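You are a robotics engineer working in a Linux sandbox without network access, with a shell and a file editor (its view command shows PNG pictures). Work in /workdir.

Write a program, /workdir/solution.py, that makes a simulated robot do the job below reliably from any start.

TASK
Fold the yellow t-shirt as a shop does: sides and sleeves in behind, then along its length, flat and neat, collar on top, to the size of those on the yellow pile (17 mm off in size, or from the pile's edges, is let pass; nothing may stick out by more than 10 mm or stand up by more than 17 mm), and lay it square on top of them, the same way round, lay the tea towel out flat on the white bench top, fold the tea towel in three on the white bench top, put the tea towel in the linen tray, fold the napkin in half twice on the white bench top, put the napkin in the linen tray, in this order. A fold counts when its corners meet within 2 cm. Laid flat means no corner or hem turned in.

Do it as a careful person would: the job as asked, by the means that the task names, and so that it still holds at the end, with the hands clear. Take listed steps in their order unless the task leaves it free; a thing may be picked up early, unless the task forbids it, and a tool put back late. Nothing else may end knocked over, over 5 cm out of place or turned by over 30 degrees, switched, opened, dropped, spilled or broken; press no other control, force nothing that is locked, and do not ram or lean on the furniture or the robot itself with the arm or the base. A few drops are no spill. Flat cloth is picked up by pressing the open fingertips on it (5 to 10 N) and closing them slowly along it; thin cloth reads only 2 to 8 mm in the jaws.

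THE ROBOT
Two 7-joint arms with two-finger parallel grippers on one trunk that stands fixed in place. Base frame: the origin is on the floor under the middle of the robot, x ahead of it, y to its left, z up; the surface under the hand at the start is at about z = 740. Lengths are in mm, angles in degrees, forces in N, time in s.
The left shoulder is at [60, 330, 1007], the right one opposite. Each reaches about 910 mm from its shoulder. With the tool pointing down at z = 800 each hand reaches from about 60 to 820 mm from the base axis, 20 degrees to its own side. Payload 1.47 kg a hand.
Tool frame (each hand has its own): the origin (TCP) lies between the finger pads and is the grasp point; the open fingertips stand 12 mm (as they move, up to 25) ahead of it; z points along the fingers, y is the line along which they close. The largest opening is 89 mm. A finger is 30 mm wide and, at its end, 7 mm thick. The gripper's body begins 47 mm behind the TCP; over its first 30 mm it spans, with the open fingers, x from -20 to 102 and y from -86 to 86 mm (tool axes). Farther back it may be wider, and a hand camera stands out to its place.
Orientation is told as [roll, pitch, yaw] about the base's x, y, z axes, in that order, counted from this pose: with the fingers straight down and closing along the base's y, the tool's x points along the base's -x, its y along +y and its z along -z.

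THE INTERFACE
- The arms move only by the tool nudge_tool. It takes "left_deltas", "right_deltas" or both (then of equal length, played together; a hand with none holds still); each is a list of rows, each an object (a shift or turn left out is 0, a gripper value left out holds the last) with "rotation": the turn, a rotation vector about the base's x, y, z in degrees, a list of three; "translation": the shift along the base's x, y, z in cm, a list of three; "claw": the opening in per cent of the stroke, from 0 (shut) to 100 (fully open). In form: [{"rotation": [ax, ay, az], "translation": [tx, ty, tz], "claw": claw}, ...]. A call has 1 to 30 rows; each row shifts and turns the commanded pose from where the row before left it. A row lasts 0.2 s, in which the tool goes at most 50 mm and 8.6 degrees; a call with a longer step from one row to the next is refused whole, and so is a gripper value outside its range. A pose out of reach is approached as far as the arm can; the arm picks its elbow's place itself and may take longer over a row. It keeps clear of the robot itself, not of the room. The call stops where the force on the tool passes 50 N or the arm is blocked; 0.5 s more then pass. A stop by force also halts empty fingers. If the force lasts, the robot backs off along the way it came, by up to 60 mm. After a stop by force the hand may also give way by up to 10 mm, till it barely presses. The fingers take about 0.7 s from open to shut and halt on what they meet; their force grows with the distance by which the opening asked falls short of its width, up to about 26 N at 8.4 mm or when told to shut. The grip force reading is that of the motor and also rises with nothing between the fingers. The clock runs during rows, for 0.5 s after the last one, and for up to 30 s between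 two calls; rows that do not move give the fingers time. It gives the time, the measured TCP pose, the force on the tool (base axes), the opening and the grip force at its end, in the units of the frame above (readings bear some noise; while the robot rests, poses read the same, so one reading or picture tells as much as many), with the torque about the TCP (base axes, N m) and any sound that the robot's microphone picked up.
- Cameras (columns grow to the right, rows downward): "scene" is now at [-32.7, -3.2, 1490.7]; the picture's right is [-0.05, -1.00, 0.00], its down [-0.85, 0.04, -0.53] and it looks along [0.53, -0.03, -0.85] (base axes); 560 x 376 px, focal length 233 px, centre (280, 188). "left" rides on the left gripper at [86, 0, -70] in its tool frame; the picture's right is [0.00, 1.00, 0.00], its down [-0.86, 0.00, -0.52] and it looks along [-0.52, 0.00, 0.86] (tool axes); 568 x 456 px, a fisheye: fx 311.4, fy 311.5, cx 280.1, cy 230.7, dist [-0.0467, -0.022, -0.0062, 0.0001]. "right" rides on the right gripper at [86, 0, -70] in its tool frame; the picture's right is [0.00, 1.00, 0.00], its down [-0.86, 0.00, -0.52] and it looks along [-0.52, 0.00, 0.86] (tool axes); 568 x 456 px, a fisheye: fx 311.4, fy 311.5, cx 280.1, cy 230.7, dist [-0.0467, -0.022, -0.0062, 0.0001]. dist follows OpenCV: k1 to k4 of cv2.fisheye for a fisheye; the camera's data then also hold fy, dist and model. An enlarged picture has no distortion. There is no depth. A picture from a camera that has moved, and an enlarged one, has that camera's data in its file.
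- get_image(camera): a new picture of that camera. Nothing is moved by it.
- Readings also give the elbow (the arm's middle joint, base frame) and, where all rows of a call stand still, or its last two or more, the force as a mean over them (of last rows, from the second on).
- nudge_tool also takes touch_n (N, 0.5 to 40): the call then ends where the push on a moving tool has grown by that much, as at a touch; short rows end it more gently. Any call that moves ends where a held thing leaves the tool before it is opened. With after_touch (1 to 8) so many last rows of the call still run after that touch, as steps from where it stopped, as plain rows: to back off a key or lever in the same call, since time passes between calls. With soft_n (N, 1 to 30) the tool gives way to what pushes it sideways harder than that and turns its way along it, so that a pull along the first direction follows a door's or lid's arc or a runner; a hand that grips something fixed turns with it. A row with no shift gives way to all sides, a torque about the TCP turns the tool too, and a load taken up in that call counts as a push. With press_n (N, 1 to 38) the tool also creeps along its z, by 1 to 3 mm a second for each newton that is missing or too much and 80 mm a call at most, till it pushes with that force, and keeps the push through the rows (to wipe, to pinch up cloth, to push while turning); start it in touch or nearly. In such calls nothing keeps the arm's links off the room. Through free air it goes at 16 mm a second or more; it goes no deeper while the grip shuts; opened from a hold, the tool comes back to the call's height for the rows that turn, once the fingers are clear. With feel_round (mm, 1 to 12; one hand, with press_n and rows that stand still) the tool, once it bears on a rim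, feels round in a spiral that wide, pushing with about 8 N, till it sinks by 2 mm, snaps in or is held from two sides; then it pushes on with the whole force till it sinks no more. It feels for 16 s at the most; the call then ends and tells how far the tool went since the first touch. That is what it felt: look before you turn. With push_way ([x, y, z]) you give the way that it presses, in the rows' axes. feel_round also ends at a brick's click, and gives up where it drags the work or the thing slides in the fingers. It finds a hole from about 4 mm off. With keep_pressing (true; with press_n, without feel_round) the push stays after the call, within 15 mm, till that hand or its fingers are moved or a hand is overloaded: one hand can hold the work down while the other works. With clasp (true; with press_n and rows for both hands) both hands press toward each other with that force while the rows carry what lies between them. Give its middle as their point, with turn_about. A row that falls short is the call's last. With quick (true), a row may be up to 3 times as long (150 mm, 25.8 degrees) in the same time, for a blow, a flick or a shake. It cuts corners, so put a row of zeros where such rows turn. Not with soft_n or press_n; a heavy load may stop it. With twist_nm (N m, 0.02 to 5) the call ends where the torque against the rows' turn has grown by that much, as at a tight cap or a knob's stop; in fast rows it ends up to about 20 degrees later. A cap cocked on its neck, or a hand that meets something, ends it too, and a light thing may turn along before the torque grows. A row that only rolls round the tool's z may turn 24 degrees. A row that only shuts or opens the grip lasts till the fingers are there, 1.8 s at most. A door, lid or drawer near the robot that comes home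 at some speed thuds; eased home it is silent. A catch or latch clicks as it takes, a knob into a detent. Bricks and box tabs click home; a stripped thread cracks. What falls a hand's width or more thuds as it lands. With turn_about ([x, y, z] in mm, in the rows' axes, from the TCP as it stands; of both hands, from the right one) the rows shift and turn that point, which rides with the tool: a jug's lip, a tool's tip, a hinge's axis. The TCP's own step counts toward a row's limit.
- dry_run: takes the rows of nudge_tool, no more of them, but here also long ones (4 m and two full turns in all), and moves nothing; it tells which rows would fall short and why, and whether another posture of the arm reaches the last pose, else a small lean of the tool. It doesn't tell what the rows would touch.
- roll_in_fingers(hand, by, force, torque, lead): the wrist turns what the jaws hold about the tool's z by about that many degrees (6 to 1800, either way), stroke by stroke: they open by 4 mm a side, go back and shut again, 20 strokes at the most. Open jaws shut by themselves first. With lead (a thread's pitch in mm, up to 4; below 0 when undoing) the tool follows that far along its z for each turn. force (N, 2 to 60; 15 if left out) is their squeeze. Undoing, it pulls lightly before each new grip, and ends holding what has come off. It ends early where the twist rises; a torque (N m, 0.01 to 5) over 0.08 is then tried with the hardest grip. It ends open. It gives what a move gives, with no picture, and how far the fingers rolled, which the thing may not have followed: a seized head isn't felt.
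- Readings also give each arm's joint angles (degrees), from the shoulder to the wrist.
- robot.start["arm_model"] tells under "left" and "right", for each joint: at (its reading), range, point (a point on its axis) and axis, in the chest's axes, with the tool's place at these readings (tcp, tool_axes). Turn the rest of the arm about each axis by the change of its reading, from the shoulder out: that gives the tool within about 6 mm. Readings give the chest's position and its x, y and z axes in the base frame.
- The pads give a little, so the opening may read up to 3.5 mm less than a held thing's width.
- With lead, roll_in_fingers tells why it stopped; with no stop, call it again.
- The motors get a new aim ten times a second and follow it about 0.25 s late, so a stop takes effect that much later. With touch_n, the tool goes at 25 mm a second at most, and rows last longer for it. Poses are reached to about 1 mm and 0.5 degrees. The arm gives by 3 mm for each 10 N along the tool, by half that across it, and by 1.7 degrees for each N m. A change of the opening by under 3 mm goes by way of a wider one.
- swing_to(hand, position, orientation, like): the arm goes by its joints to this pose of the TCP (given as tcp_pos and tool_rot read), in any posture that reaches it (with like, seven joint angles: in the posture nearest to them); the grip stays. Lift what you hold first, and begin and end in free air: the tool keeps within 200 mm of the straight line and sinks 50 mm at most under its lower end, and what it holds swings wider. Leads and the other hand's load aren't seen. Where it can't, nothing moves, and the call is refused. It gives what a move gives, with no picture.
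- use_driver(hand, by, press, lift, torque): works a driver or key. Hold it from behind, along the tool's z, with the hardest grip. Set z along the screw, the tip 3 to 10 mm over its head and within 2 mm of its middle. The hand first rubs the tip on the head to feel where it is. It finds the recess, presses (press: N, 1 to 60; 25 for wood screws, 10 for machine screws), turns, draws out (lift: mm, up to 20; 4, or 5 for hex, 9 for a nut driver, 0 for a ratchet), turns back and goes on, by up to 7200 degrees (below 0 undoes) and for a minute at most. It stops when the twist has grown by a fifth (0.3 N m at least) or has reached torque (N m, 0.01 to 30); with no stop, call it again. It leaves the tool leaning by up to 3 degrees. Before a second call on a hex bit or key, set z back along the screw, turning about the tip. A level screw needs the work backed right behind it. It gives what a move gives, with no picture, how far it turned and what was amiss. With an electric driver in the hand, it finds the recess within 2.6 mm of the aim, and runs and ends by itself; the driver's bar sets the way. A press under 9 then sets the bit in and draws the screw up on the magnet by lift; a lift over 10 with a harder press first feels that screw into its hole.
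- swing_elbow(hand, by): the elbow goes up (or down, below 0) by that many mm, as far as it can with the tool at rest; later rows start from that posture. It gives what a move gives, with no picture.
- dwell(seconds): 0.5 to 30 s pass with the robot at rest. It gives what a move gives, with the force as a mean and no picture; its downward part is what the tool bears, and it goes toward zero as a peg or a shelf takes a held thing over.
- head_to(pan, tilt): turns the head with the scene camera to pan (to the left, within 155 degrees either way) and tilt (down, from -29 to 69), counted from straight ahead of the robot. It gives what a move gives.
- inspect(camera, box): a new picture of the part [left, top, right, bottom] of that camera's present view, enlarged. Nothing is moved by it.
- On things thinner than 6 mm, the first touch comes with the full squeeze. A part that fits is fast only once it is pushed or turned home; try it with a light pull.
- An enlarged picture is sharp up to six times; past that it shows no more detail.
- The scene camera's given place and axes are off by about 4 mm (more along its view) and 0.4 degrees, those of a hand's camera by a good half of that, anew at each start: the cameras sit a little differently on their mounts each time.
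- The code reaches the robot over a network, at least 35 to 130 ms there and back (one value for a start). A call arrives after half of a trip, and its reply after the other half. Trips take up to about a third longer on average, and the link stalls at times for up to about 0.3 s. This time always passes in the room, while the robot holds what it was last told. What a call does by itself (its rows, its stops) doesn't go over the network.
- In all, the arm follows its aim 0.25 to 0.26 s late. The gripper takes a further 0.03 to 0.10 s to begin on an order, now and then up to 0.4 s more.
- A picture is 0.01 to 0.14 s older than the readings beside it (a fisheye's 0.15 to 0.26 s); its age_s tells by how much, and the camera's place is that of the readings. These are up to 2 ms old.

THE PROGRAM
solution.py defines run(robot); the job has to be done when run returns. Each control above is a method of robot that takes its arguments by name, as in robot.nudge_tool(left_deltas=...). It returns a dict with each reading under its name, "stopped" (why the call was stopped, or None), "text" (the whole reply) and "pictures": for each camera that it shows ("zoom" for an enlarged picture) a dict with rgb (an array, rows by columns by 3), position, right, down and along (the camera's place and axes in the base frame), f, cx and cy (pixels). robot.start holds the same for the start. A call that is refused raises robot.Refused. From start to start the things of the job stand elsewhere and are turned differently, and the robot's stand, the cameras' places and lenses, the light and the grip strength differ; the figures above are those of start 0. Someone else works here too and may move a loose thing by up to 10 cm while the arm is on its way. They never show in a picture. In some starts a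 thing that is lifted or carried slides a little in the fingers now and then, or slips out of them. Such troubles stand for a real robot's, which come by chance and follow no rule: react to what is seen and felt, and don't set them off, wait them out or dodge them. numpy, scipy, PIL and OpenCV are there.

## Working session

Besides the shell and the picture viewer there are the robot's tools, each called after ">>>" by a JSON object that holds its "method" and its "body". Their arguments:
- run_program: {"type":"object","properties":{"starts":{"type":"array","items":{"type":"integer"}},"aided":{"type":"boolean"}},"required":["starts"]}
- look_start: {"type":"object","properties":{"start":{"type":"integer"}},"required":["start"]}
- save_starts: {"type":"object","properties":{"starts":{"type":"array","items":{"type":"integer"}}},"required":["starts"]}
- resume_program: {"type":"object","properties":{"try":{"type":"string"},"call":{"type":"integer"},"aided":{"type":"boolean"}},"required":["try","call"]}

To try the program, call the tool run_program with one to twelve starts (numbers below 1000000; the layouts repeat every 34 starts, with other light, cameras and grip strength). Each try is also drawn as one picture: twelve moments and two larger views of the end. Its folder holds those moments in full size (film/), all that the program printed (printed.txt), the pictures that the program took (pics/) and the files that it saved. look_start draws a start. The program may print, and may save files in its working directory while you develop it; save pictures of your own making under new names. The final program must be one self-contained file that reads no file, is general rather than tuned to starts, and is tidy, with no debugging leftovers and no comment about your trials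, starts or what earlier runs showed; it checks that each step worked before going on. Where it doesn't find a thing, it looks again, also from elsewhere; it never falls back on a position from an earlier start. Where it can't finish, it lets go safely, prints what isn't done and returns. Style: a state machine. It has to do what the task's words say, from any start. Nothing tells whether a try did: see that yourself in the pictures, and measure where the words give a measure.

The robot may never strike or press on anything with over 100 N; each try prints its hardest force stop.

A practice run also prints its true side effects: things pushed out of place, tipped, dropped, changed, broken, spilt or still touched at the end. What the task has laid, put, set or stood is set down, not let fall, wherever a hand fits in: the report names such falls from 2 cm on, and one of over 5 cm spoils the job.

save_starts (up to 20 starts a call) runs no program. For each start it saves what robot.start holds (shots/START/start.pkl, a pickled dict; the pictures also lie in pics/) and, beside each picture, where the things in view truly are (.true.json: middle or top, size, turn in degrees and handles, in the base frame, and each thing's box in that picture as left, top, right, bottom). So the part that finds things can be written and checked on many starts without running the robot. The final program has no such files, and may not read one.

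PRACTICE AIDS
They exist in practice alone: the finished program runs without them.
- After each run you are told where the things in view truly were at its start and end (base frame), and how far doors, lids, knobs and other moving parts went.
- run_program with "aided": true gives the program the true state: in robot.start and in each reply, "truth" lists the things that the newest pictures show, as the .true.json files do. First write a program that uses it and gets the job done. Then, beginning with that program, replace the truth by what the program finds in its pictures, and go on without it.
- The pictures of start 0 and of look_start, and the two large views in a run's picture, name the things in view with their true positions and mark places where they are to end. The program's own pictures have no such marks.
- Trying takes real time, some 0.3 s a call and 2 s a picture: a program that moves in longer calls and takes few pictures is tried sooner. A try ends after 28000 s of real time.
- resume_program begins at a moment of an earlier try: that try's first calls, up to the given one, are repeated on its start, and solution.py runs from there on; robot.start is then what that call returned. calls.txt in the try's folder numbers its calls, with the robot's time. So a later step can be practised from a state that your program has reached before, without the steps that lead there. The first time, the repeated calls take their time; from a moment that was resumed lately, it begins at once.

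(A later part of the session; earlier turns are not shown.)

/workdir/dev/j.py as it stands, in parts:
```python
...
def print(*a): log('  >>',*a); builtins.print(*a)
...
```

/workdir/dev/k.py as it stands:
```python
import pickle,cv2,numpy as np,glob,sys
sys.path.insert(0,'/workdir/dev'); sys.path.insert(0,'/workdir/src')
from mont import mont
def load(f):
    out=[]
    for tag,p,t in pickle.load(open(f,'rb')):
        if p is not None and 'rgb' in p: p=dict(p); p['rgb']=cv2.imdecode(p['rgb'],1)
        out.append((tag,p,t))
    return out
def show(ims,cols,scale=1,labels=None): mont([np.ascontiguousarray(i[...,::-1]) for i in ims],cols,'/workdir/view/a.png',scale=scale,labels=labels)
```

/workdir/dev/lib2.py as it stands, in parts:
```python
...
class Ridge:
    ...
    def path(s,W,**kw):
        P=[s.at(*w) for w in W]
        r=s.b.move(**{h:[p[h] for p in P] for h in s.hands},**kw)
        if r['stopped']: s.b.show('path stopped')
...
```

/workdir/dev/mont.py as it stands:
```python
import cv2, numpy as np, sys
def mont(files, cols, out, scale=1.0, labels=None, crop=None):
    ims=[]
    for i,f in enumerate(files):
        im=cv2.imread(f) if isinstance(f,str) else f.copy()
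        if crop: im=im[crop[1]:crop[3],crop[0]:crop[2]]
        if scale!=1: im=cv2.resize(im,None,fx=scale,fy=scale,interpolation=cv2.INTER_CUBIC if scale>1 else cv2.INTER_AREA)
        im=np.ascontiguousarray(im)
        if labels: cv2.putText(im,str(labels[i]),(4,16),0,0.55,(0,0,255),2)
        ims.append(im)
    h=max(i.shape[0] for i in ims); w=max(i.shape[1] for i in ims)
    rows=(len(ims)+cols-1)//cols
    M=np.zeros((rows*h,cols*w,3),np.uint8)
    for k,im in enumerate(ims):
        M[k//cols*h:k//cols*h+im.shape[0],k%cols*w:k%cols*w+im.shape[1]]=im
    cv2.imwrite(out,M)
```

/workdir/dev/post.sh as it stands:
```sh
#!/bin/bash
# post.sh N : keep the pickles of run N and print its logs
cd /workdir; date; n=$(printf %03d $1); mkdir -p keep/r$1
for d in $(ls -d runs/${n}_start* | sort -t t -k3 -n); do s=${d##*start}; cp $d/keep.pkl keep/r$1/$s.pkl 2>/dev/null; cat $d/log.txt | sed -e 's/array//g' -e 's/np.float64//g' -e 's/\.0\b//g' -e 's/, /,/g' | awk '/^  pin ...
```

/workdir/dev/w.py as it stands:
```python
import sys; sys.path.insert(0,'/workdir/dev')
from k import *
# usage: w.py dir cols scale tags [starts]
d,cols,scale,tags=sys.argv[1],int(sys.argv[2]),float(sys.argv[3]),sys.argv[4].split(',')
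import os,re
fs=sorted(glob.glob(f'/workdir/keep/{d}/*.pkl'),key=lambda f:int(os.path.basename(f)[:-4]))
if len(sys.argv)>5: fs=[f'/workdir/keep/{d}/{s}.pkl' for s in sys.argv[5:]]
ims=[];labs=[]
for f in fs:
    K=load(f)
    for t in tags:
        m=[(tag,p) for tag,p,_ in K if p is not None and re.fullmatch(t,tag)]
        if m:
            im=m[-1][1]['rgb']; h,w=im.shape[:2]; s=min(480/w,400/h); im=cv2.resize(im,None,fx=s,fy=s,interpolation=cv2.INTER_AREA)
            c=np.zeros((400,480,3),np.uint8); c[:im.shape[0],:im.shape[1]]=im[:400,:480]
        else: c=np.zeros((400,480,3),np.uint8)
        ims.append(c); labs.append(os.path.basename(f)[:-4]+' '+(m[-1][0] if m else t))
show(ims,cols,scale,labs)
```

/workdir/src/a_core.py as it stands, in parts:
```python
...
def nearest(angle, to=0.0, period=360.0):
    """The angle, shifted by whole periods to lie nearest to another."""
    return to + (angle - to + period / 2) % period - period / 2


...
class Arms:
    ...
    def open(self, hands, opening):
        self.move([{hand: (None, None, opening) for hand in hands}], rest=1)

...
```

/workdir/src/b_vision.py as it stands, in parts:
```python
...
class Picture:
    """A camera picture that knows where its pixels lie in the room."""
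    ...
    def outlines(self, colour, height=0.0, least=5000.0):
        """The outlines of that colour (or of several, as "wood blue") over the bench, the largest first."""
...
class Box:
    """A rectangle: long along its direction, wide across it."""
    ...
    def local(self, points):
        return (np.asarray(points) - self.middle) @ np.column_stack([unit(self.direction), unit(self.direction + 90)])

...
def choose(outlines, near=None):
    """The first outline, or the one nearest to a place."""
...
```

```bash
cd /workdir; dev/post.sh 40 > view/r40.txt; head -1 view/r40.txt; sed -e 's/\[[0-9]*\/[0-9]*\] //' view/r40.txt | grep -a "^L \|>>\|EXC\|STOP\|SHORT\|pat_shirt\|return_" | cut -c1-150
```

```text
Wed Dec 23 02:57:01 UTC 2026
L 0 edge_in=8 edge_op=50 third_release=50
  pat_shirt 227x203 [[-117,90],[-113,-95],[94,-90],[80,104]] top 35
  return_pile [20,-2] 1 p(r2.1 ) p(l6.3 ) p(l2.2 )
  return_tray [-3,-2] nap 38
  >> All steps are done.
L 1 edge_in=8 edge_op=50 edge_creep=20 third_release=50 third_ahead=8
  pat_shirt 227x201 [[-113,96],[-110,-94],[100,-77],[93,98]] top 38
  return_pile [2,2] 1 p(r2.9 ) p(l6.2 ) p(l2.2 )
  return_tray [1,3] nap 14
  >> All steps are done.
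L 4 edge_in=14 edge_op=62 edge_creep=26 third_release=36 third_ahead=0
  pat_shirt 231x207 [[-114,-98],[97,-90],[86,101],[-110,95]] top 38
  return_pile [9,-4] 1 p(r3.3 ) p(l6.3 ) p(l1.8 )
  >> Trying to put the tray back: the linen tray is not in sight.
  return_tray [-13,-410] nap 40
  >> Trying to put the tray back: the linen tray is not in sight.
  return_tray [-13,-410] nap 40
  >> Trying to put the tray back: the linen tray is not in sight.
  return_tray [-13,-410] nap 40
  >> Not done: put the tray back.
  >> Not neat: the tea towel hangs over the tray's rim.
  >> Not neat: the tea towel's folds have shifted.
L 6 edge_in=8 edge_op=50
  pat_shirt 230x200 [[-123,88],[-117,-94],[97,-80],[80,105]] top 39
  return_pile [3,7] 2 p(r2.9 ) p(l14.2 ) p(l6.7 )
  >> Trying to put the tray back: the tray is not back in its place.
  return_tray [-105,-419] nap 8
  >> Trying to put the tray back: the linen tray is not in sight.
  return_tray [-105,-420] nap 7
  >> Trying to put the tray back: the linen tray is not in sight.
  return_tray [-105,-420] nap 7
  >> Not done: put the tray back.
  >> Not neat: the tea towel hangs over the tray's rim.
  >> Not neat: the tea towel's folds have shifted.
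L 7 edge_in=8 edge_op=50 edge_creep=20 third_release=50
  pat_shirt 230x209 [[-119,84],[-120,-92],[98,-86],[80,99]] top 41
  return_pile [12,-17] -1 p(r3.8 ) p(l4.9 ) p(l1.8 )
  return_tray [-1,1] nap 22
  >> All steps are done.
  >> Not neat: the t-shirt and its pile measure 230 by 209 mm.
L 9 edge_in=14 edge_op=62 edge_creep=26 third_release=50 third_ahead=8
  pat_shirt 232x211 [[-105,-99],[104,-59],[78,120],[-109,100]] top 36
  return_pile [15,12] 9 p(r2 ) p(l2.9 ) p(l2 )
  return_tray [6,6] nap 13
  >> All steps are done.
  >> Not neat: the t-shirt and its pile measure 232 by 211 mm.
L 13 edge_in=8 edge_op=50 third_release=36 third_ahead=0
  pat_shirt 234x206 [[-122,88],[-123,-97],[92,-93],[80,103]] top 35
  return_pile [21,-7] -1 p(r2.3 ) p(l7.8 ) p(l2 )
  return_tray [1,1] nap 12
  >> All steps are done.
L 18 edge_in=8 edge_op=50 edge_creep=20
  pat_shirt 227x200 [[-111,-85],[93,-89],[100,89],[-110,108]] top 36
  return_pile [8,-1] 2 p(r2.6 ) p(l6.4 ) p(l2.1 )
  return_tray [-1,3] nap 11
  >> All steps are done.
L 21 edge_in=14 edge_op=62 edge_creep=26 third_release=50
  pat_shirt 228x195 [[-121,85],[-120,-96],[93,-90],[89,88]] top 30
  return_pile [2,-3] -1 p(r2.9 ) p(l2.3 ) p(l1.9 )
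  return_tray [0,0] nap 18
  >> All steps are done.
L 24 edge_in=8 edge_op=50 third_release=50 third_ahead=8
  pat_shirt 228x194 [[-107,-94],[100,-95],[93,93],[-111,81]] top 35
  return_pile [13,-7] -2 p(r2 ) p(l5.2 ) p(l4.6 )
  return_tray [-1,0] nap 22
  >> All steps are done.
L 28 edge_in=8 edge_op=50 edge_creep=20 third_release=36 third_ahead=0
  pat_shirt 232x197 [[-115,90],[-116,-86],[100,-86],[85,100]] top 36
  return_pile [-2,4] 2 p(r3.5 ) p(l6.2 ) p(l2.4 )
  return_tray [0,-2] nap 28
  >> All steps are done.
L 31 edge_in=14 edge_op=62 edge_creep=26
  pat_shirt 232x203 [[-118,86],[-114,-89],[95,-92],[81,103]] top 36
  return_pile [1,1] 3 p(r2.2 ) p(l3.3 ) p(l2.1 )
  return_tray [-3,-2] nap 16
  >> All steps are done.
```

```bash
cd /workdir; sed -e 's/\[[0-9]*\/[0-9]*\] //' view/r40.txt | awk '/^L /{print; on=0} /spread_t/{on=1} /fetch_n/{on=0} on' | grep -av "fetch_tray\|guard" | cut -c1-150
```

```text
L 0 edge_in=8 edge_op=50 third_release=50
  spread_t (591,110) -2.2deg 441x292 1 13 p(l2.6 r2.1)
     pinched [[-195,-145],[-199,149],[197,146],[202,-143]] 19 [2.6,2.1]
     laid [[-219,-143],[-220,149],[-78,145],[-78,-143]] 23 [2.6,2.1]
  fold_t (441,114) -1.9deg 147x296 [[-68,-141],[-69,151],[73,147],[72,-142]] top 13
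     pinched [[-55,-144],[-49,152],[70,144],[70,-133]] 22 [8.6,7.2]
     laid [[-65,-148],[-52,149],[63,142],[62,-132]] 36 [8.6,3.9]
  stow_t (671,95) -0.4deg 210x349 [[-70,-145],[-52,150],[95,139],[81,-138]] top 24
L 1 edge_in=8 edge_op=50 edge_creep=20 third_release=50 third_ahead=8
  spread_t (595,46) -1.2deg 439x287 1 12 p(l2.5 r2.6)
     pinched [[-191,-144],[-203,149],[180,149],[202,-133]] 19 [2.5,2.6]
     laid [[-221,-136],[-204,154],[-97,149],[-85,-134]] 24 [2.5,2.6]
  fold_t (453,48) -5.0deg 144x298 [[-69,-141],[-72,151],[36,153],[67,-129]] top 20
     pinched [[-62,-147],[-75,147],[42,149],[48,-124]] 37 [4.6,3.6]
     laid [[-54,-167],[-88,128],[36,146],[62,-126]] 48 [3,4]
  stow_t (679,41) -0.3deg 209x348 [[-62,-163],[-88,129],[88,129],[99,-153]] top 20
L 4 edge_in=14 edge_op=62 edge_creep=26 third_release=36 third_ahead=0
  spread_t (593,50) -1.7deg 442x290 1 11 p(l2.2 r2.3)
     pinched [[-194,-146],[-199,149],[198,145],[199,-137]] 19 [2.2,2.3]
     laid [[-222,-142],[-219,152],[-77,141],[-86,-141]] 24 [2.2,2.3]
  fold_t (442,53) -2.2deg 147x299 [[-70,-142],[-70,152],[72,142],[67,-139]] top 13
     pinched [[-65,-147],[-71,151],[44,141],[42,-139]] 25 [9.5,12.4]
     laid [[-172,-15],[-54,167],[53,142],[53,-139]] 53 [8.9,12.4]
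  stow_t (669,41) 0.1deg 209x349 [[-176,-13],[-55,167],[83,147],[82,-135]] top 54
L 6 edge_in=8 edge_op=50
  spread_t (598,22) 2.2deg 439x288 1 18 p(l2.8 r2.7)
     pinched [[-197,-146],[-200,151],[200,150],[196,-128]] 22 [2.8,2.7]
     laid [[-218,-144],[-220,150],[-76,148],[-81,-130]] 24 [2.3,2.7]
  fold_t (451,16) 2.1deg 146x295 [[-71,-143],[-73,151],[71,148],[67,-130]] top 17
     pinched [[-68,-140],[-44,159],[75,149],[69,-123]] 28 [13.4,4.3]
     laid [[-48,-168],[-141,61],[66,149],[60,-123]] 53 [13.1,2.7]
  stow_t (676,22) -0.3deg 208x347 [[-47,-168],[-140,59],[88,149],[87,-131]] top 53
L 7 edge_in=8 edge_op=50 edge_creep=20 third_release=50
  spread_t (581,77) -1.8deg 438x290 1 11 p(l2.2 r2.3)
     pinched [[-193,-144],[-194,150],[204,147],[201,-140]] 19 [2.2,2.3]
     laid [[-220,-142],[-217,149],[-73,141],[-81,-143]] 23 [2.2,2.3]
  fold_t (431,80) -1.8deg 146x296 [[-70,-140],[-67,151],[77,143],[69,-141]] top 13
     pinched [[-64,-143],[-61,152],[50,143],[55,-134]] 23 [4.3,8.7]
     laid [[-52,-153],[-66,140],[63,142],[61,-133]] 32 [4.3,8.6]
  stow_t (669,62) 0.2deg 208x347 [[-53,-153],[-66,139],[81,143],[91,-140]] top 27
L 9 edge_in=14 edge_op=62 edge_creep=26 third_release=50 third_ahead=8
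  spread_t (589,74) -2.3deg 437x291 1 12 p(l2.5 r2.8)
     pinched [[-193,-146],[-200,147],[186,146],[204,-140]] 20 [2.5,2.8]
     laid [[-223,-140],[-203,150],[-95,148],[-77,-139]] 25 [2.5,2.8]
  fold_t (448,77) -6.2deg 144x302 [[-72,-144],[-72,147],[36,152],[74,-131]] top 20
     pinched [[-69,-147],[-69,149],[36,150],[39,-125]] 36 [6.7,7.9]
     laid [[-60,-163],[-84,134],[46,150],[49,-130]] 47 [3.4,8]
  stow_t (685,52) -0.2deg 208x349 [[-64,-161],[-83,136],[63,150],[77,-134]] top 30
L 13 edge_in=8 edge_op=50 third_release=36 third_ahead=0
  spread_t (585,70) -1.9deg 439x291 1 11 p(l2.4 r2.4)
     pinched [[-193,-146],[-197,147],[200,144],[202,-142]] 20 [2.4,2.4]
     laid [[-220,-141],[-218,149],[-75,143],[-81,-144]] 24 [2.4,2.4]
  fold_t (435,74) -2.2deg 147x297 [[-73,-141],[-69,150],[74,144],[69,-142]] top 12
     pinched [[-58,-144],[-48,151],[69,142],[69,-132]] 25 [8.3,3.5]
     laid [[-66,-149],[-51,148],[65,142],[62,-135]] 34 [8.1,3.5]
  stow_t (671,53) 0.5deg 210x350 [[-68,-145],[-51,151],[96,144],[80,-134]] top 24
L 18 edge_in=8 edge_op=50 edge_creep=20
  spread_t (585,26) 0.1deg 439x290 1 16 p(l2.3 r2.3)
     pinched [[-190,-145],[-197,149],[198,144],[203,-144]] 19 [2.3,2.3]
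     laid [[-218,-142],[-219,149],[-78,143],[-75,-145]] 24 [2.3,2.3]
  fold_t (434,24) 0.3deg 147x296 [[-69,-140],[-67,151],[74,144],[75,-144]] top 11
     pinched [[-63,-142],[-59,156],[52,144],[53,-142]] 28 [7.6,10.7]
     laid [[-50,-157],[-64,139],[64,143],[63,-145]] 35 [4.7,9.6]
  stow_t (666,24) 0.5deg 208x348 [[-48,-156],[-66,137],[89,144],[98,-138]] top 30
L 21 edge_in=14 edge_op=62 edge_creep=26 third_release=50
  spread_t (601,64) -0.6deg 439x292 1 12 p(l2.3 r2.2)
     pinched [[-194,-144],[-196,151],[198,145],[199,-138]] 20 [2.3,2.2]
     laid [[-218,-141],[-219,150],[-79,144],[-82,-137]] 25 [2.3,2.2]
  fold_t (450,66) -0.3deg 147x295 [[-69,-142],[-68,150],[72,143],[67,-138]] top 15
     pinched [[-60,-149],[-69,148],[41,142],[43,-129]] 37 [6.6,5.8]
     laid [[-48,-161],[-65,138],[50,141],[49,-130]] 49 [6.6,4.3]
  stow_t (670,59) 0.3deg 210x349 [[-61,-155],[-60,143],[86,145],[86,-133]] top 42
L 24 edge_in=8 edge_op=50 third_release=50 third_ahead=8
  spread_t (592,81) -3.0deg 442x292 1 11 p(l2.5 r2.6)
     pinched [[-192,-147],[-198,147],[200,145],[203,-145]] 20 [2.5,2.6]
     laid [[-218,-142],[-219,147],[-78,144],[-81,-144]] 23 [2.5,2.6]
  fold_t (443,89) -2.5deg 147x296 [[-70,-142],[-68,148],[74,143],[68,-144]] top 13
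     pinched [[-63,-143],[-46,154],[68,141],[68,-134]] 27 [8.5,3.3]
     laid [[-68,-146],[-51,151],[63,143],[63,-137]] 36 [8.1,2.7]
  stow_t (669,60) -0.4deg 211x351 [[-67,-145],[-52,151],[99,141],[94,-140]] top 25
L 28 edge_in=8 edge_op=50 edge_creep=20 third_release=36 third_ahead=0
  spread_t (600,79) 0.1deg 439x290 1 14 p(l2.5 r2.5)
     pinched [[-193,-148],[-197,145],[195,145],[202,-138]] 19 [2.5,2.5]
     laid [[-220,-142],[-216,147],[-77,142],[-85,-140]] 24 [2.5,2.5]
  fold_t (451,78) -0.5deg 146x296 [[-70,-142],[-68,147],[71,143],[65,-139]] top 15
     pinched [[-71,-142],[-62,151],[51,141],[53,-133]] 24 [8.1,7.1]
     laid [[-66,-142],[-49,155],[63,146],[59,-123]] 39 [7.9,2.7]
  stow_t (672,64) -0.6deg 211x352 [[-66,-142],[-52,152],[92,148],[100,-136]] top 25
L 31 edge_in=14 edge_op=62 edge_creep=26
  spread_t (590,104) -4.7deg 436x289 1 17 p(l2.6 r2.2)
     pinched [[-193,-146],[-195,146],[200,140],[205,-145]] 19 [2.6,2.2]
     laid [[-220,-141],[-217,148],[-78,139],[-79,-145]] 23 [2.6,2.2]
  fold_t (439,116) -4.5deg 146x296 [[-70,-139],[-65,150],[75,139],[72,-144]] top 13
     pinched [[-74,-143],[-72,149],[40,138],[39,-146]] 24 [9.3,11]
     laid [[-65,-148],[-63,148],[51,139],[51,-148]] 37 [9,10.7]
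  stow_t (715,76) -0.2deg 210x349 [[-65,-150],[-70,142],[98,121],[86,-159]] top 25
```

```bash
cd /workdir; sed -e 's/\[[0-9]*\/[0-9]*\] //' view/r40.txt | awk '/^L /{print $1,$2; on=0} /fetch_n/{on=1} /return_tray/{on=0} on' | grep -av "guard\|>>" | cut -c1-140
```

```text
L 0
  fetch_n (344,-132) 4.6deg 219x253 [4,-13] [268,188,233,255] p(l2.1 r1.8)
     laid [[-126,1],[-97,-17],[100,-26],[120,-10]] 25 [2.1,1.8]
  halve_n (343,-95) 4.2deg 235x107 gaps [33,34] [[-127,-37],[-98,-56],[96,-64],[122,-45]] top 21
   brink (278,-593) 3.5deg 235x103 over 27 [[-125,-27],[-100,-52],[96,-66],[122,-37]]
     laid [[116,-27],[93,-49],[111,-58],[121,-39]] 39 [23.7,1.3]
  quarter_n (345,-584) 7.4deg 110x112 SPREAD 47 [[63,-33],[21,-56],[38,-66],[50,-49]] top 31
   brink (216,-595) 2.1deg 110x111 over 26 [[61,-34],[21,-55],[37,-66],[49,-51]]
  stow_n (671,95) -0.4deg 210x349 SPREAD 40 [[33,22],[48,-14],[66,-1],[51,11]] top 26
L 1
  fetch_n (336,-271) -0.2deg 269x268 [-1,0] [270,270,270,270] p(l2.2 r1.6)
     laid [[-141,-20],[-137,-24],[132,-27],[129,-31]] 21 [2.2,1.6]
  halve_n (334,-237) -1.0deg 269x113 gaps [5,5] [[-138,-55],[-134,-58],[135,-57],[132,-61]] top 10
   brink (299,-596) -0.0deg 269x113 over 24 [[-137,-55],[-134,-58],[134,-57],[131,-61]]
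     laid [[134,-54],[134,-56],[136,-58],[133,-61]] 32 [23.9,1.3]
  quarter_n (380,-598) -0.6deg 132x112 SPREAD 18 [[69,-51],[65,-53],[55,-55],[52,-58]] top 19
   brink (233,-595) 1.4deg 132x108 over 22 [[67,-52],[65,-53],[57,-55],[55,-57]]
  stow_n (679,41) -0.3deg 209x348 SPREAD 15 [[54,27],[55,24],[56,15],[54,12]] top 33
L 4
  fetch_n (383,-270) 0.0deg 271x271 [0,0] [270,270,270,270] p(l1.7 r1.9)
     laid [[-133,-24],[-138,-21],[132,-28],[137,-18]] 20 [1.7,1.9]
  halve_n (384,-237) 0.8deg 272x114 gaps [4,10] [[-133,-55],[-137,-53],[132,-60],[137,-52]] top 5
   brink (349,-594) -0.1deg 272x114 over 23 [[-119,-50],[-129,-49],[140,-54],[141,-35]]
     laid [[109,-47],[130,-44],[155,-54],[152,-33]] 25 [24.2,1.8]
  quarter_n (432,-599) 6.0deg 131x111 SPREAD 38 [[32,-51],[46,-47],[68,-56],[66,-35]] top 20
   brink (276,-596) 0.7deg 131x109 over 25 [[31,-52],[44,-47],[67,-55],[65,-35]]
  stow_n (669,41) 0.1deg 209x349 SPREAD 40 [[58,-7],[47,13],[59,31],[41,29]] top 51
L 6
  fetch_n (386,-271) 0.9deg 269x268 [-1,0] [270,270,270,270] p(l2.2 r1.4)
     laid [[-137,-15],[-136,-21],[134,-30],[133,-24]] 23 [2.2,1.4]
  halve_n (384,-241) -0.3deg 266x112 gaps [5,7] [[-135,-48],[-134,-55],[136,-56],[135,-51]] top 6
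   brink (346,-594) -0.4deg 266x112 over 24 [[-135,-48],[-135,-56],[134,-57],[133,-52]]
     laid [[126,-48],[126,-55],[136,-56],[133,-53]] 32 [23.9,2.2]
  quarter_n (418,-594) -2.0deg 129x109 SPREAD 9 [[70,-46],[69,-53],[66,-54],[63,-51]] top 16
   brink (275,-596) 2.7deg 129x104 over 26 [[67,-46],[67,-54],[64,-55],[61,-52]]
  stow_n (676,22) -0.3deg 208x347 SPREAD 10 [[42,32],[47,33],[50,26],[45,25]] top 42
L 7
  fetch_n (334,-186) -0.2deg 270x270 [-1,0] [270,270,270,270] p(l1.7 r1.6)
     laid [[-137,-21],[-133,-29],[137,-20],[132,-23]] 25 [1.7,1.6]
  halve_n (336,-153) 1.3deg 270x114 gaps [6,9] [[-141,-50],[-136,-57],[134,-56],[129,-59]] top 6
   brink (293,-594) 0.2deg 270x115 over 29 [[-135,-44],[-134,-52],[134,-55],[126,-38]]
     laid [[124,-42],[124,-51],[135,-55],[126,-38]] 36 [23.3,2]
  quarter_n (363,-595) -0.3deg 130x113 SPREAD 19 [[67,-43],[67,-51],[65,-54],[56,-37]] top 20
   brink (224,-595) 1.4deg 130x108 over 27 [[65,-43],[67,-49],[64,-53],[57,-35]]
  stow_n (669,62) 0.2deg 208x347 SPREAD 22 [[50,29],[53,31],[57,27],[36,21]] top 25
L 9
  fetch_n (334,-273) -0.1deg 271x270 [-1,0] [270,270,270,270] p(l1.7 r1.5)
     laid [[-134,-26],[-131,-26],[138,-15],[135,-19]] 24 [1.7,1.5]
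  halve_n (335,-240) 2.3deg 269x114 gaps [3,5] [[-137,-53],[-134,-54],[135,-54],[132,-58]] top 9
   brink (296,-594) -0.3deg 269x112 over 24 [[-133,-45],[-132,-48],[136,-55],[134,-55]]
     laid [[126,-45],[130,-47],[141,-54],[135,-56]] 32 [23.7,1.7]
  quarter_n (370,-596) 0.5deg 127x111 SPREAD 11 [[65,-45],[63,-46],[66,-53],[61,-55]] top 23
   brink (221,-598) -0.6deg 127x111 over 28 [[62,-45],[62,-46],[67,-52],[63,-53]]
  stow_n (685,52) -0.2deg 208x349 SPREAD 13 [[55,22],[50,26],[52,35],[55,30]] top 37
L 13
  fetch_n (381,-248) -0.2deg 271x270 [0,0] [270,270,270,270] p(l1.8 r1.5)
     laid [[-132,-29],[-135,-24],[134,-24],[138,-18]] 22 [1.8,1.5]
  halve_n (381,-218) 1.5deg 271x113 gaps [3,7] [[-133,-53],[-136,-52],[134,-57],[137,-51]] top 12
   brink (345,-594) -0.0deg 271x115 over 25 [[-127,-50],[-134,-48],[134,-58],[137,-51]]
     laid [[128,-50],[130,-49],[140,-57],[138,-52]] 28 [24.2,1.7]
  quarter_n (415,-596) 1.4deg 131x112 SPREAD 9 [[60,-54],[66,-51],[69,-56],[67,-52]] top 21
   brink (275,-597) 1.1deg 131x111 over 26 [[58,-54],[64,-52],[67,-58],[66,-53]]
  stow_n (671,53) 0.5deg 210x350 SPREAD 11 [[51,24],[48,30],[58,32],[55,29]] top 29
L 18
  fetch_n (341,-268) 2.1deg 268x267 [0,0] [270,270,270,270] p(l2 r1.7)
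     laid [[-139,-15],[-135,-17],[135,-23],[130,-30]] 21 [1.4,1.7]
  halve_n (342,-233) 0.3deg 266x111 gaps [4,7] [[-138,-53],[-134,-54],[135,-55],[131,-60]] top 7
   brink (300,-593) -1.2deg 266x112 over 23 [[-134,-37],[-133,-41],[134,-53],[130,-56]]
     laid [[130,-36],[128,-40],[144,-51],[138,-55]] 31 [24.2,1.7]
  quarter_n (377,-598) 3.4deg 119x111 SPREAD 14 [[59,-44],[58,-42],[62,-52],[56,-56]] top 27
   brink (226,-596) 0.6deg 119x108 over 24 [[55,-45],[58,-41],[61,-53],[56,-56]]
  stow_n (666,24) 0.5deg 208x348 SPREAD 11 [[49,13],[44,17],[53,21],[55,17]] top 27
L 21
  fetch_n (332,-269) 0.2deg 266x266 [-1,-1] [270,270,270,270] p(l1.5 r1.7)
     laid [[-136,-18],[-135,-28],[135,-25],[134,-20]] 20 [1.5,1.7]
  halve_n (330,-241) 1.0deg 264x111 gaps [4,9] [[-134,-44],[-134,-53],[136,-54],[135,-50]] top 2
   brink (290,-591) -0.0deg 264x112 over 27 [[-126,-43],[-131,-52],[137,-57],[136,-53]]
     laid [[114,-42],[122,-52],[141,-56],[138,-53]] 31 [23.5,2]
  quarter_n (359,-592) 1.0deg 130x110 SPREAD 16 [[61,-44],[65,-52],[71,-56],[68,-53]] top 20
   brink (221,-594) 2.1deg 130x106 over 29 [[57,-46],[63,-53],[70,-57],[67,-54]]
  stow_n (670,59) 0.3deg 210x349 SPREAD 18 [[46,25],[50,34],[58,39],[55,35]] top 26
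L 24
  fetch_n (337,-274) 1.4deg 269x268 [1,-1] [270,270,270,270] p(l2.2 r1.3)
     laid [[-135,-20],[-138,-23],[131,-38],[135,-20]] 23 [1.5,1.3]
  halve_n (338,-248) -0.0deg 267x115 gaps [5,16] [[-134,-50],[-138,-53],[131,-60],[135,-44]] top 8
   brink (287,-595) 2.9deg 267x116 over 32 [[-129,-43],[-132,-47],[131,-63],[135,-43]]
     laid [[121,-40],[126,-44],[137,-60],[136,-43]] 35 [23.5,1.7]
  quarter_n (362,-592) 5.0deg 120x115 SPREAD 19 [[58,-42],[63,-46],[61,-61],[60,-43]] top 23
   brink (221,-593) -1.7deg 120x115 over 25 [[57,-40],[64,-44],[62,-59],[62,-41]]
  stow_n (669,60) -0.4deg 211x351 SPREAD 20 [[46,19],[50,27],[66,21],[48,23]] top 44
L 28
  fetch_n (332,-271) -0.3deg 270x270 [0,0] [270,270,270,270] p(l1.6 r1.5)
     laid [[-134,-23],[-135,-28],[135,-31],[136,-20]] 25 [1.6,1.5]
  halve_n (331,-240) 0.1deg 269x116 gaps [5,9] [[-133,-52],[-134,-57],[136,-60],[137,-51]] top 5
   brink (294,-594) 0.7deg 269x117 over 27 [[-126,-48],[-129,-54],[139,-57],[137,-34]]
     laid [[119,-49],[122,-54],[143,-58],[137,-36]] 39 [23.5,1.7]
  quarter_n (366,-595) 2.5deg 130x115 SPREAD 21 [[60,-50],[64,-50],[68,-57],[63,-37]] top 17
   brink (227,-599) 0.6deg 130x112 over 24 [[55,-50],[60,-50],[65,-59],[60,-37]]
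  stow_n (672,64) -0.6deg 211x352 SPREAD 27 [[63,10],[61,18],[68,24],[41,21]] top 47
L 31
  fetch_n (434,-271) 0.2deg 272x271 [0,0] [270,270,270,270] p(l1.9 r1.4)
     laid [[-136,-18],[-135,-18],[135,-24],[132,-20]] 22 [1.9,1.4]
  halve_n (435,-236) -0.4deg 271x113 gaps [2,3] [[-136,-55],[-134,-56],[135,-56],[133,-54]] top 4
   brink (395,-595) -0.8deg 271x112 over 27 [[-133,-40],[-133,-44],[135,-56],[133,-53]]
     laid [[122,-40],[128,-42],[142,-54],[137,-53]] 33 [23.9,1.7]
  quarter_n (469,-596) 1.3deg 132x115 SPREAD 14 [[59,-45],[63,-45],[66,-57],[61,-56]] top 19
   brink (327,-597) 1.2deg 132x112 over 26 [[56,-47],[61,-46],[65,-58],[61,-55]]
  stow_n (715,76) -0.2deg 210x349 SPREAD 15 [[48,21],[45,29],[58,32],[56,25]] top 42
```

```bash
cd /workdir; python3 dev/w.py r40 4 0.8 'spread_towel:sz,fold_towel_pinched:s,fold_towel:sz,stow_towel:l' 1 9 0 6
```

```text
(no output)
```

View /workdir/view/a.png

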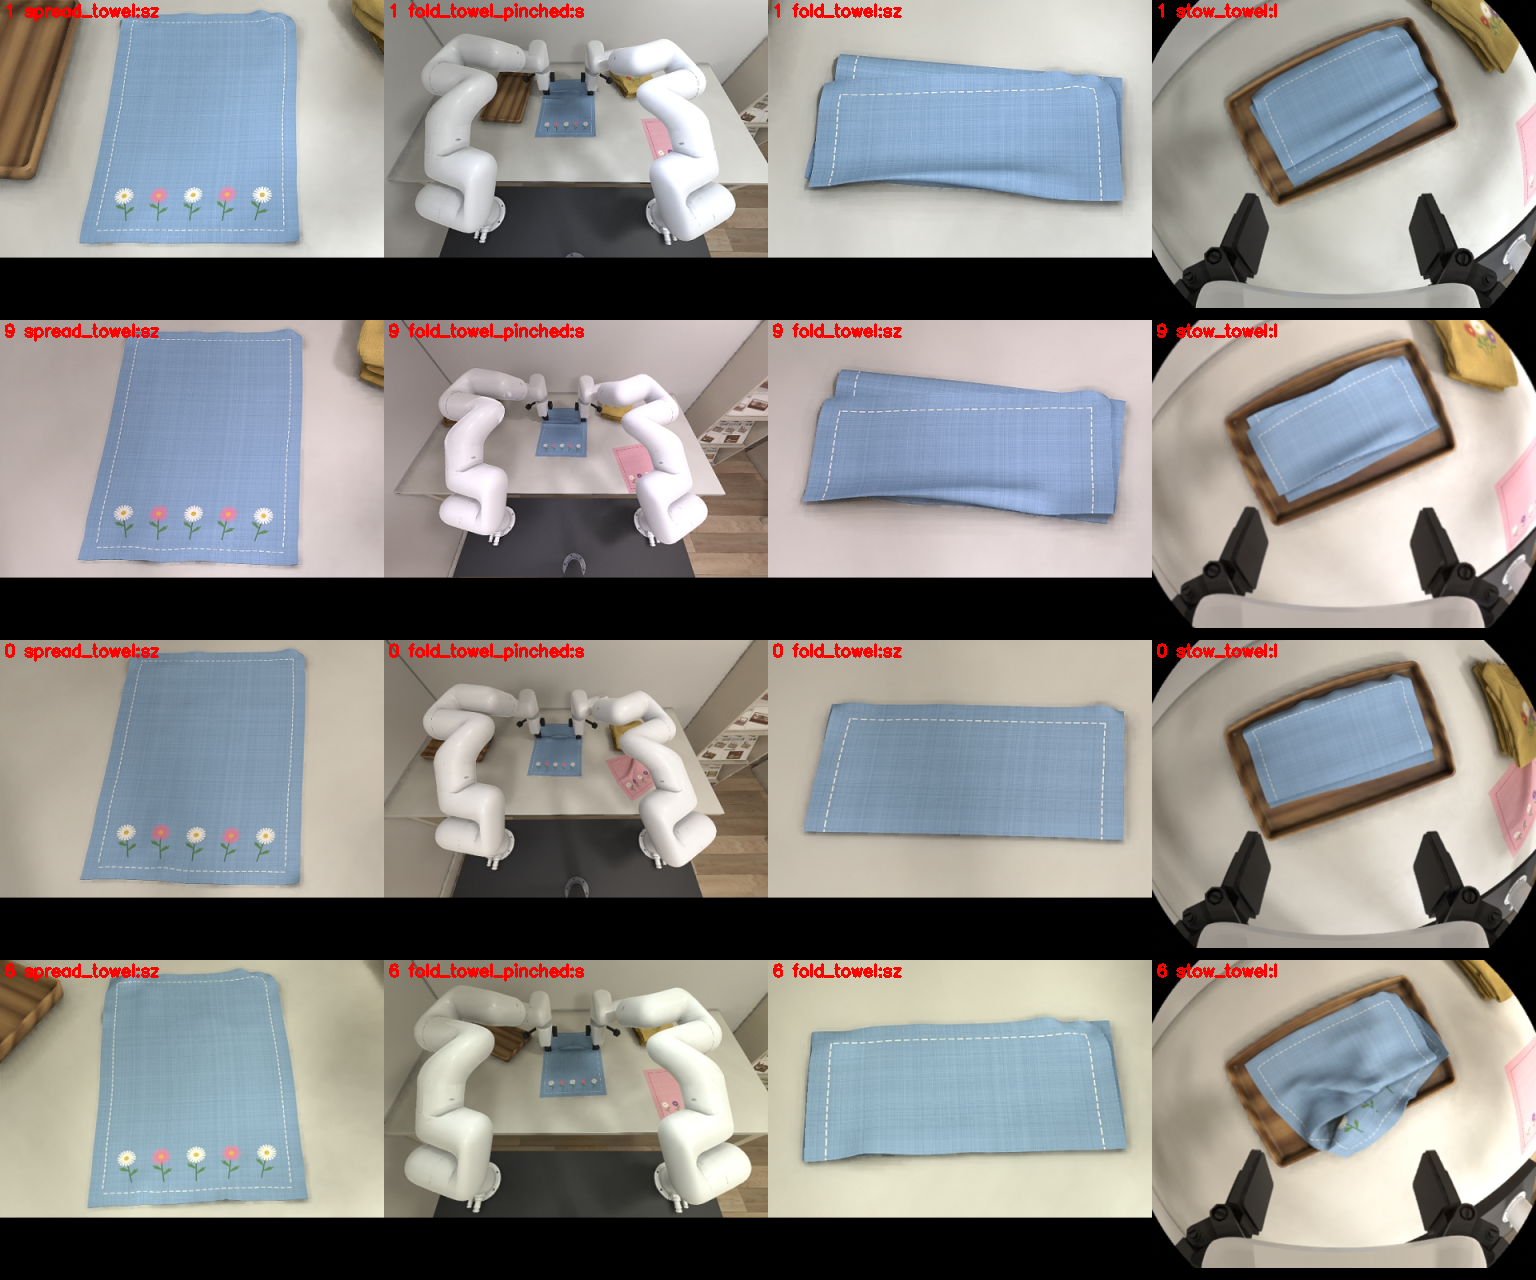

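```bash
cd /workdir; python3 dev/w.py r40 4 0.85 'pat_shirt:r' ; ls runs/040_start0 runs/040_start0/film; python3 - <<'EOF'
import pickle
K=pickle.load(open('keep/r40/0.pkl','rb'))
for tag,p,t in K:
    if tag=='pat_shirt:r':
        for x in t:
            if 'shirt' in x['name']: print(x)
EOF
```

```text
runs/040_start0:
calls.txt
film
film.png
keep.pkl
log.txt
pics
printed.txt
snap.pkl
solution.py

runs/040_start0/film:
00_0s.png
01_37s.png
02_77s.png
03_106s.png
04_191s.png
05_266s.png
06_318s.png
07_354s.png
08_409s.png
09_462s.png
10_560s.png
11_612s.png
{'name': 'yellow t-shirt', 'centre': [646.0, -205.0, 794.0], 'corners': [[535.0, -132.0, 803.0], [564.0, -315.0, 787.0], [769.0, -281.0, 791.0], [728.0, -91.0, 791.0]], 'top_z': 817.0, 'own_corners': [[728.0, -131.0, 788.0], [736.0, -251.0, 786.0], [710.0, -170.0, 796.0], [700.0, -219.0, 789.0]], 'lies_open': 0.3, 'neck': [762.0, -195.0, 783.0]}
{'name': 'folded yellow t-shirt', 'centre': [663.0, -205.0, 771.0], 'size': [189.0, 229.0, 21.0], 'yaw': -82.0, 'tilt': 0, 'foot_top_z': [761.0, 781.0]}
{'name': 'folded yellow t-shirt', 'centre': [668.0, -198.0, 750.0], 'size': [189.0, 229.0, 21.0], 'yaw': -85.0, 'tilt': 0, 'foot_top_z': [740.0, 761.0]}
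```

View /workdir/view/a.png

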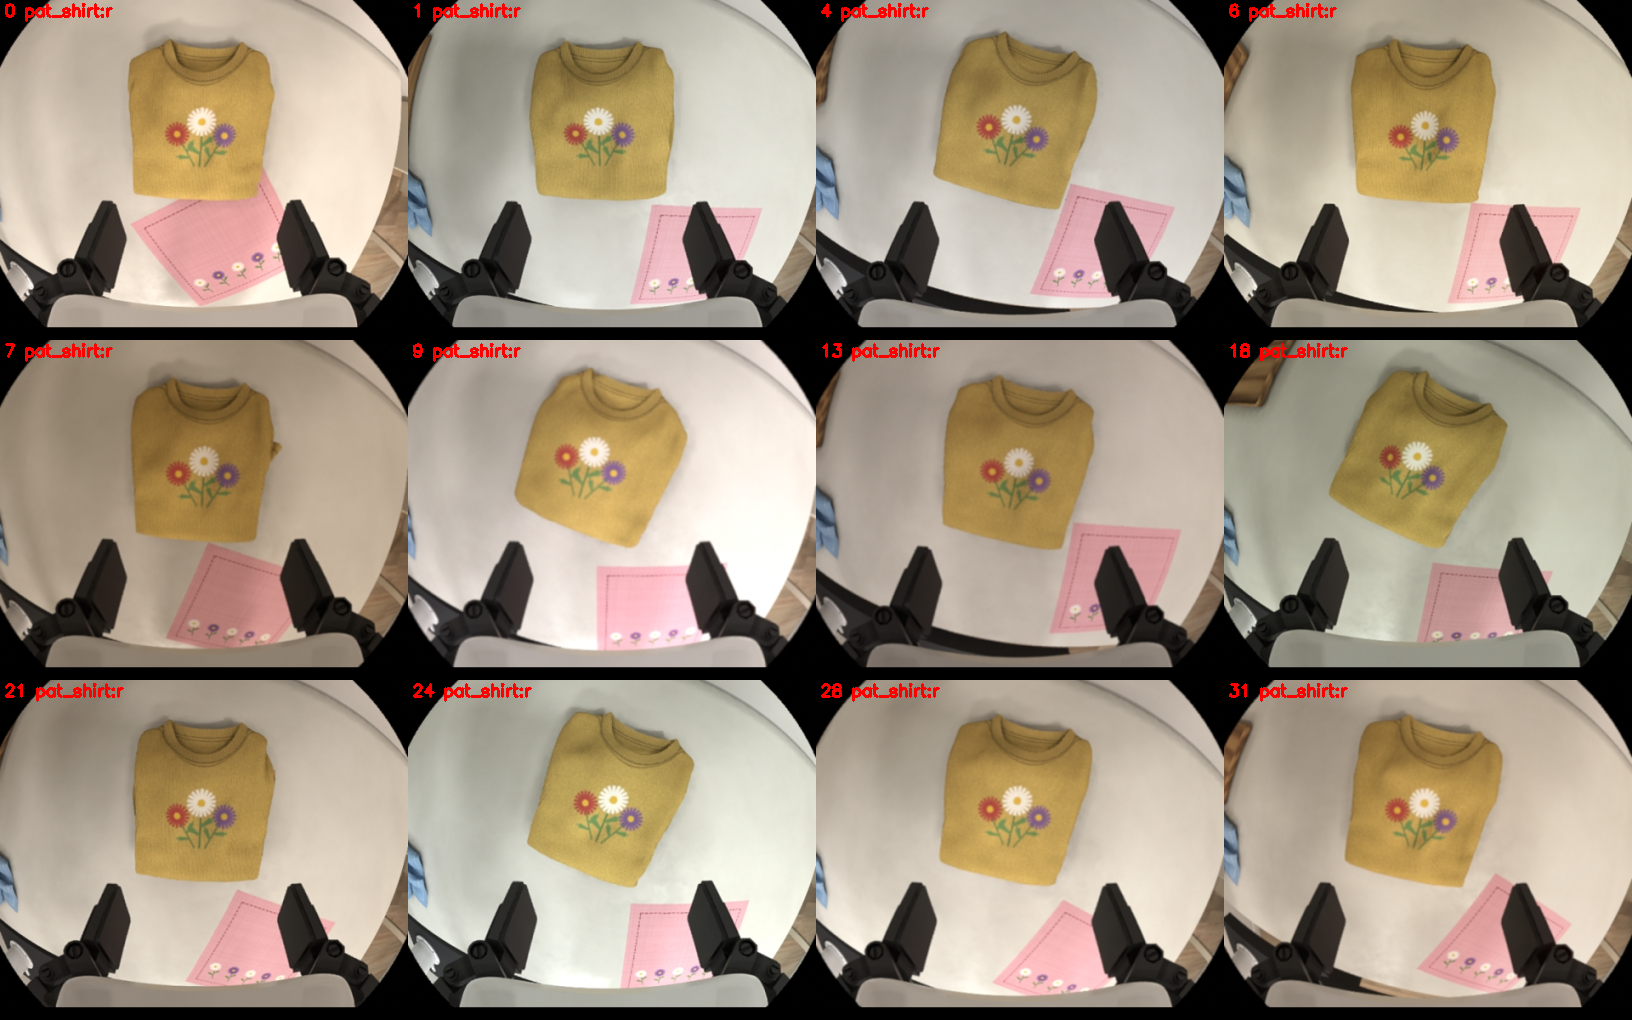

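```bash
cd /workdir; sed -e 's/\[[0-9]*\/[0-9]*\] //' view/r40.txt | grep -a "tuck_right\|fold_shirt" | cut -c1-120 | paste - - | sed -e 's/p([^)]*)//g' | cut -c1-150; python3 - <<'EOF'
import sys; sys.path.insert(0,'/workdir/dev')
from k import *
exec(''.join(open(f'/workdir/src/{n}.py').read() for n in('a_core','b_vision')))
for s in [0,1,4,6,7,9,13,18,21,24,28,31]:
    K=load(f'keep/r40/{s}.pkl'); out=[]
    for want in ('fold_shirt:r','pat_shirt:r'):
        tag,p,t=[k for k in K if k[0]==want][-1]
        b=sorted([x for x in t if x['name']=='folded yellow t-shirt'],key=lambda x:-x['centre'][2])
        if not b: continue
        P=Box(b[0]['centre'][:2],nearest(b[0]['yaw']+90,0,180),229,189)
        o=choose(Picture(p).outlines('yellow',54),P.middle); L=P.local(o.points)
        out.append(' '.join(f"{L[abs(L[:,0]-x)<12,1].max():.0f}/{-L[abs(L[:,0]-x)<12,1].min():.0f}" for x in (-90,-45,0,30,60,85))+f" x{L[:,0].min():.0f},{L[:,0].max():.0f}")
    print(s,' | '.join(out))
K=load('keep/r40/0.pkl')
last=None
for tag,p,t in K:
    n=[x for x in t or [] if x['name']=='napkin']
    if n:
        c=np.array(n[0]['own_corners'])[:,:2].astype(int).tolist()
        if c!=last: print(tag,c)
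        last=c
    if tag.startswith('halve'): break
EOF
```

```text
  tuck_right (452,169) 2.6deg 446x186	  fold_shirt 227x206 [[-115,90],[-111,-96],[95,-88],[77,107]] top 38
  tuck_right (456,21) 4.7deg 445x194	  fold_shirt 226x201 [[-116,94],[-109,-95],[99,-73],[82,110]] top 39
  tuck_right (501,21) 1.4deg 445x192	  fold_shirt 232x206 [[-113,-98],[102,-83],[90,94],[-112,93]] top 38
  tuck_right (505,19) 2.1deg 445x188	  fold_shirt 231x202 [[-120,88],[-111,-94],[100,-80],[82,107]] top 41
  tuck_right (451,128) 3.9deg 445x182	  fold_shirt 231x210 [[-115,84],[-116,-92],[101,-85],[79,102]] top 42
  tuck_right (462,118) -0.0deg 448x195	  fold_shirt 233x210 [[-102,-96],[104,-58],[82,127],[-110,95]] top 40
  tuck_right (502,24) 4.1deg 444x191	  fold_shirt 236x208 [[-118,90],[-120,-96],[94,-91],[74,115]] top 38
  tuck_right (454,116) 3.6deg 446x195	  fold_shirt 228x203 [[-115,-83],[94,-86],[81,108],[-114,104]] top 37
  tuck_right (452,70) 3.1deg 449x191	  fold_shirt 229x195 [[-118,85],[-112,-99],[95,-91],[91,87]] top 35
  tuck_right (453,79) 4.0deg 448x184	  fold_shirt 227x196 [[-107,-94],[100,-95],[92,93],[-110,81]] top 37
  tuck_right (451,128) 3.5deg 446x181	  fold_shirt 232x199 [[-114,89],[-114,-86],[101,-86],[85,103]] top 37
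  tuck_right (550,130) 5.6deg 448x186	  fold_shirt 232x206 [[-115,86],[-110,-89],[102,-85],[82,104]] top 39
0 93/95 96/94 103/97 109/101 112/101 107/92 x-125,113 | 94/94 95/95 101/99 105/103 105/101 105/95 x-123,112
1 103/91 107/93 112/94 113/91 115/90 110/85 x-123,111 | 103/91 107/93 112/95 110/93 108/92 105/89 x-120,113
4 96/102 100/101 105/104 105/107 104/107 100/99 x-124,114 | 98/100 102/100 105/104 106/107 103/105 100/100 x-123,115
6 94/92 99/93 106/96 110/98 109/97 106/90 x-129,111 | 92/93 98/94 103/97 107/99 105/97 105/90 x-130,107
7 89/94 93/94 98/107 101/115 102/102 101/96 x-124,114 | 87/94 91/96 96/110 99/116 99/102 96/95 x-125,112
9 104/96 113/95 121/92 122/93 121/92 120/87 x-123,120 | 108/96 114/94 120/93 121/94 115/93 112/88 x-122,121
13 94/94 101/96 108/99 111/103 111/101 104/94 x-130,112 | 91/96 98/100 105/103 107/105 104/101 102/94 x-130,110
18 105/85 105/85 106/92 113/95 113/93 107/88 x-123,111 | 110/81 106/84 107/92 110/95 107/93 99/89 x-121,114
21 87/102 87/103 91/106 91/108 92/104 88/95 x-128,109 | 87/99 88/101 92/106 93/107 92/101 90/92 x-130,107
24 86/96 89/96 96/97 100/99 102/99 100/95 x-119,117 | 85/95 87/95 95/97 99/99 100/99 98/96 x-118,117
28 96/89 98/89 104/94 107/97 107/97 103/95 x-127,111 | 95/87 98/89 103/94 105/98 103/97 100/95 x-127,111
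31 93/92 95/93 102/99 106/102 110/100 108/99 x-125,115 | 94/92 96/93 104/99 106/102 108/100 107/97 x-127,113
survey:s [[219, -254], [298, -513], [555, -432], [478, -177]]
fetch_pile:r [[236, -289], [413, -493], [611, -315], [442, -114]]
pat_shirt:r [[237, -289], [413, -493], [611, -315], [442, -113]]
return_pile:r [[247, -272], [396, -497], [558, -413], [491, -168]]
fetch_napkin:s [[212, -18], [266, -281], [452, -256], [467, -23]]
```

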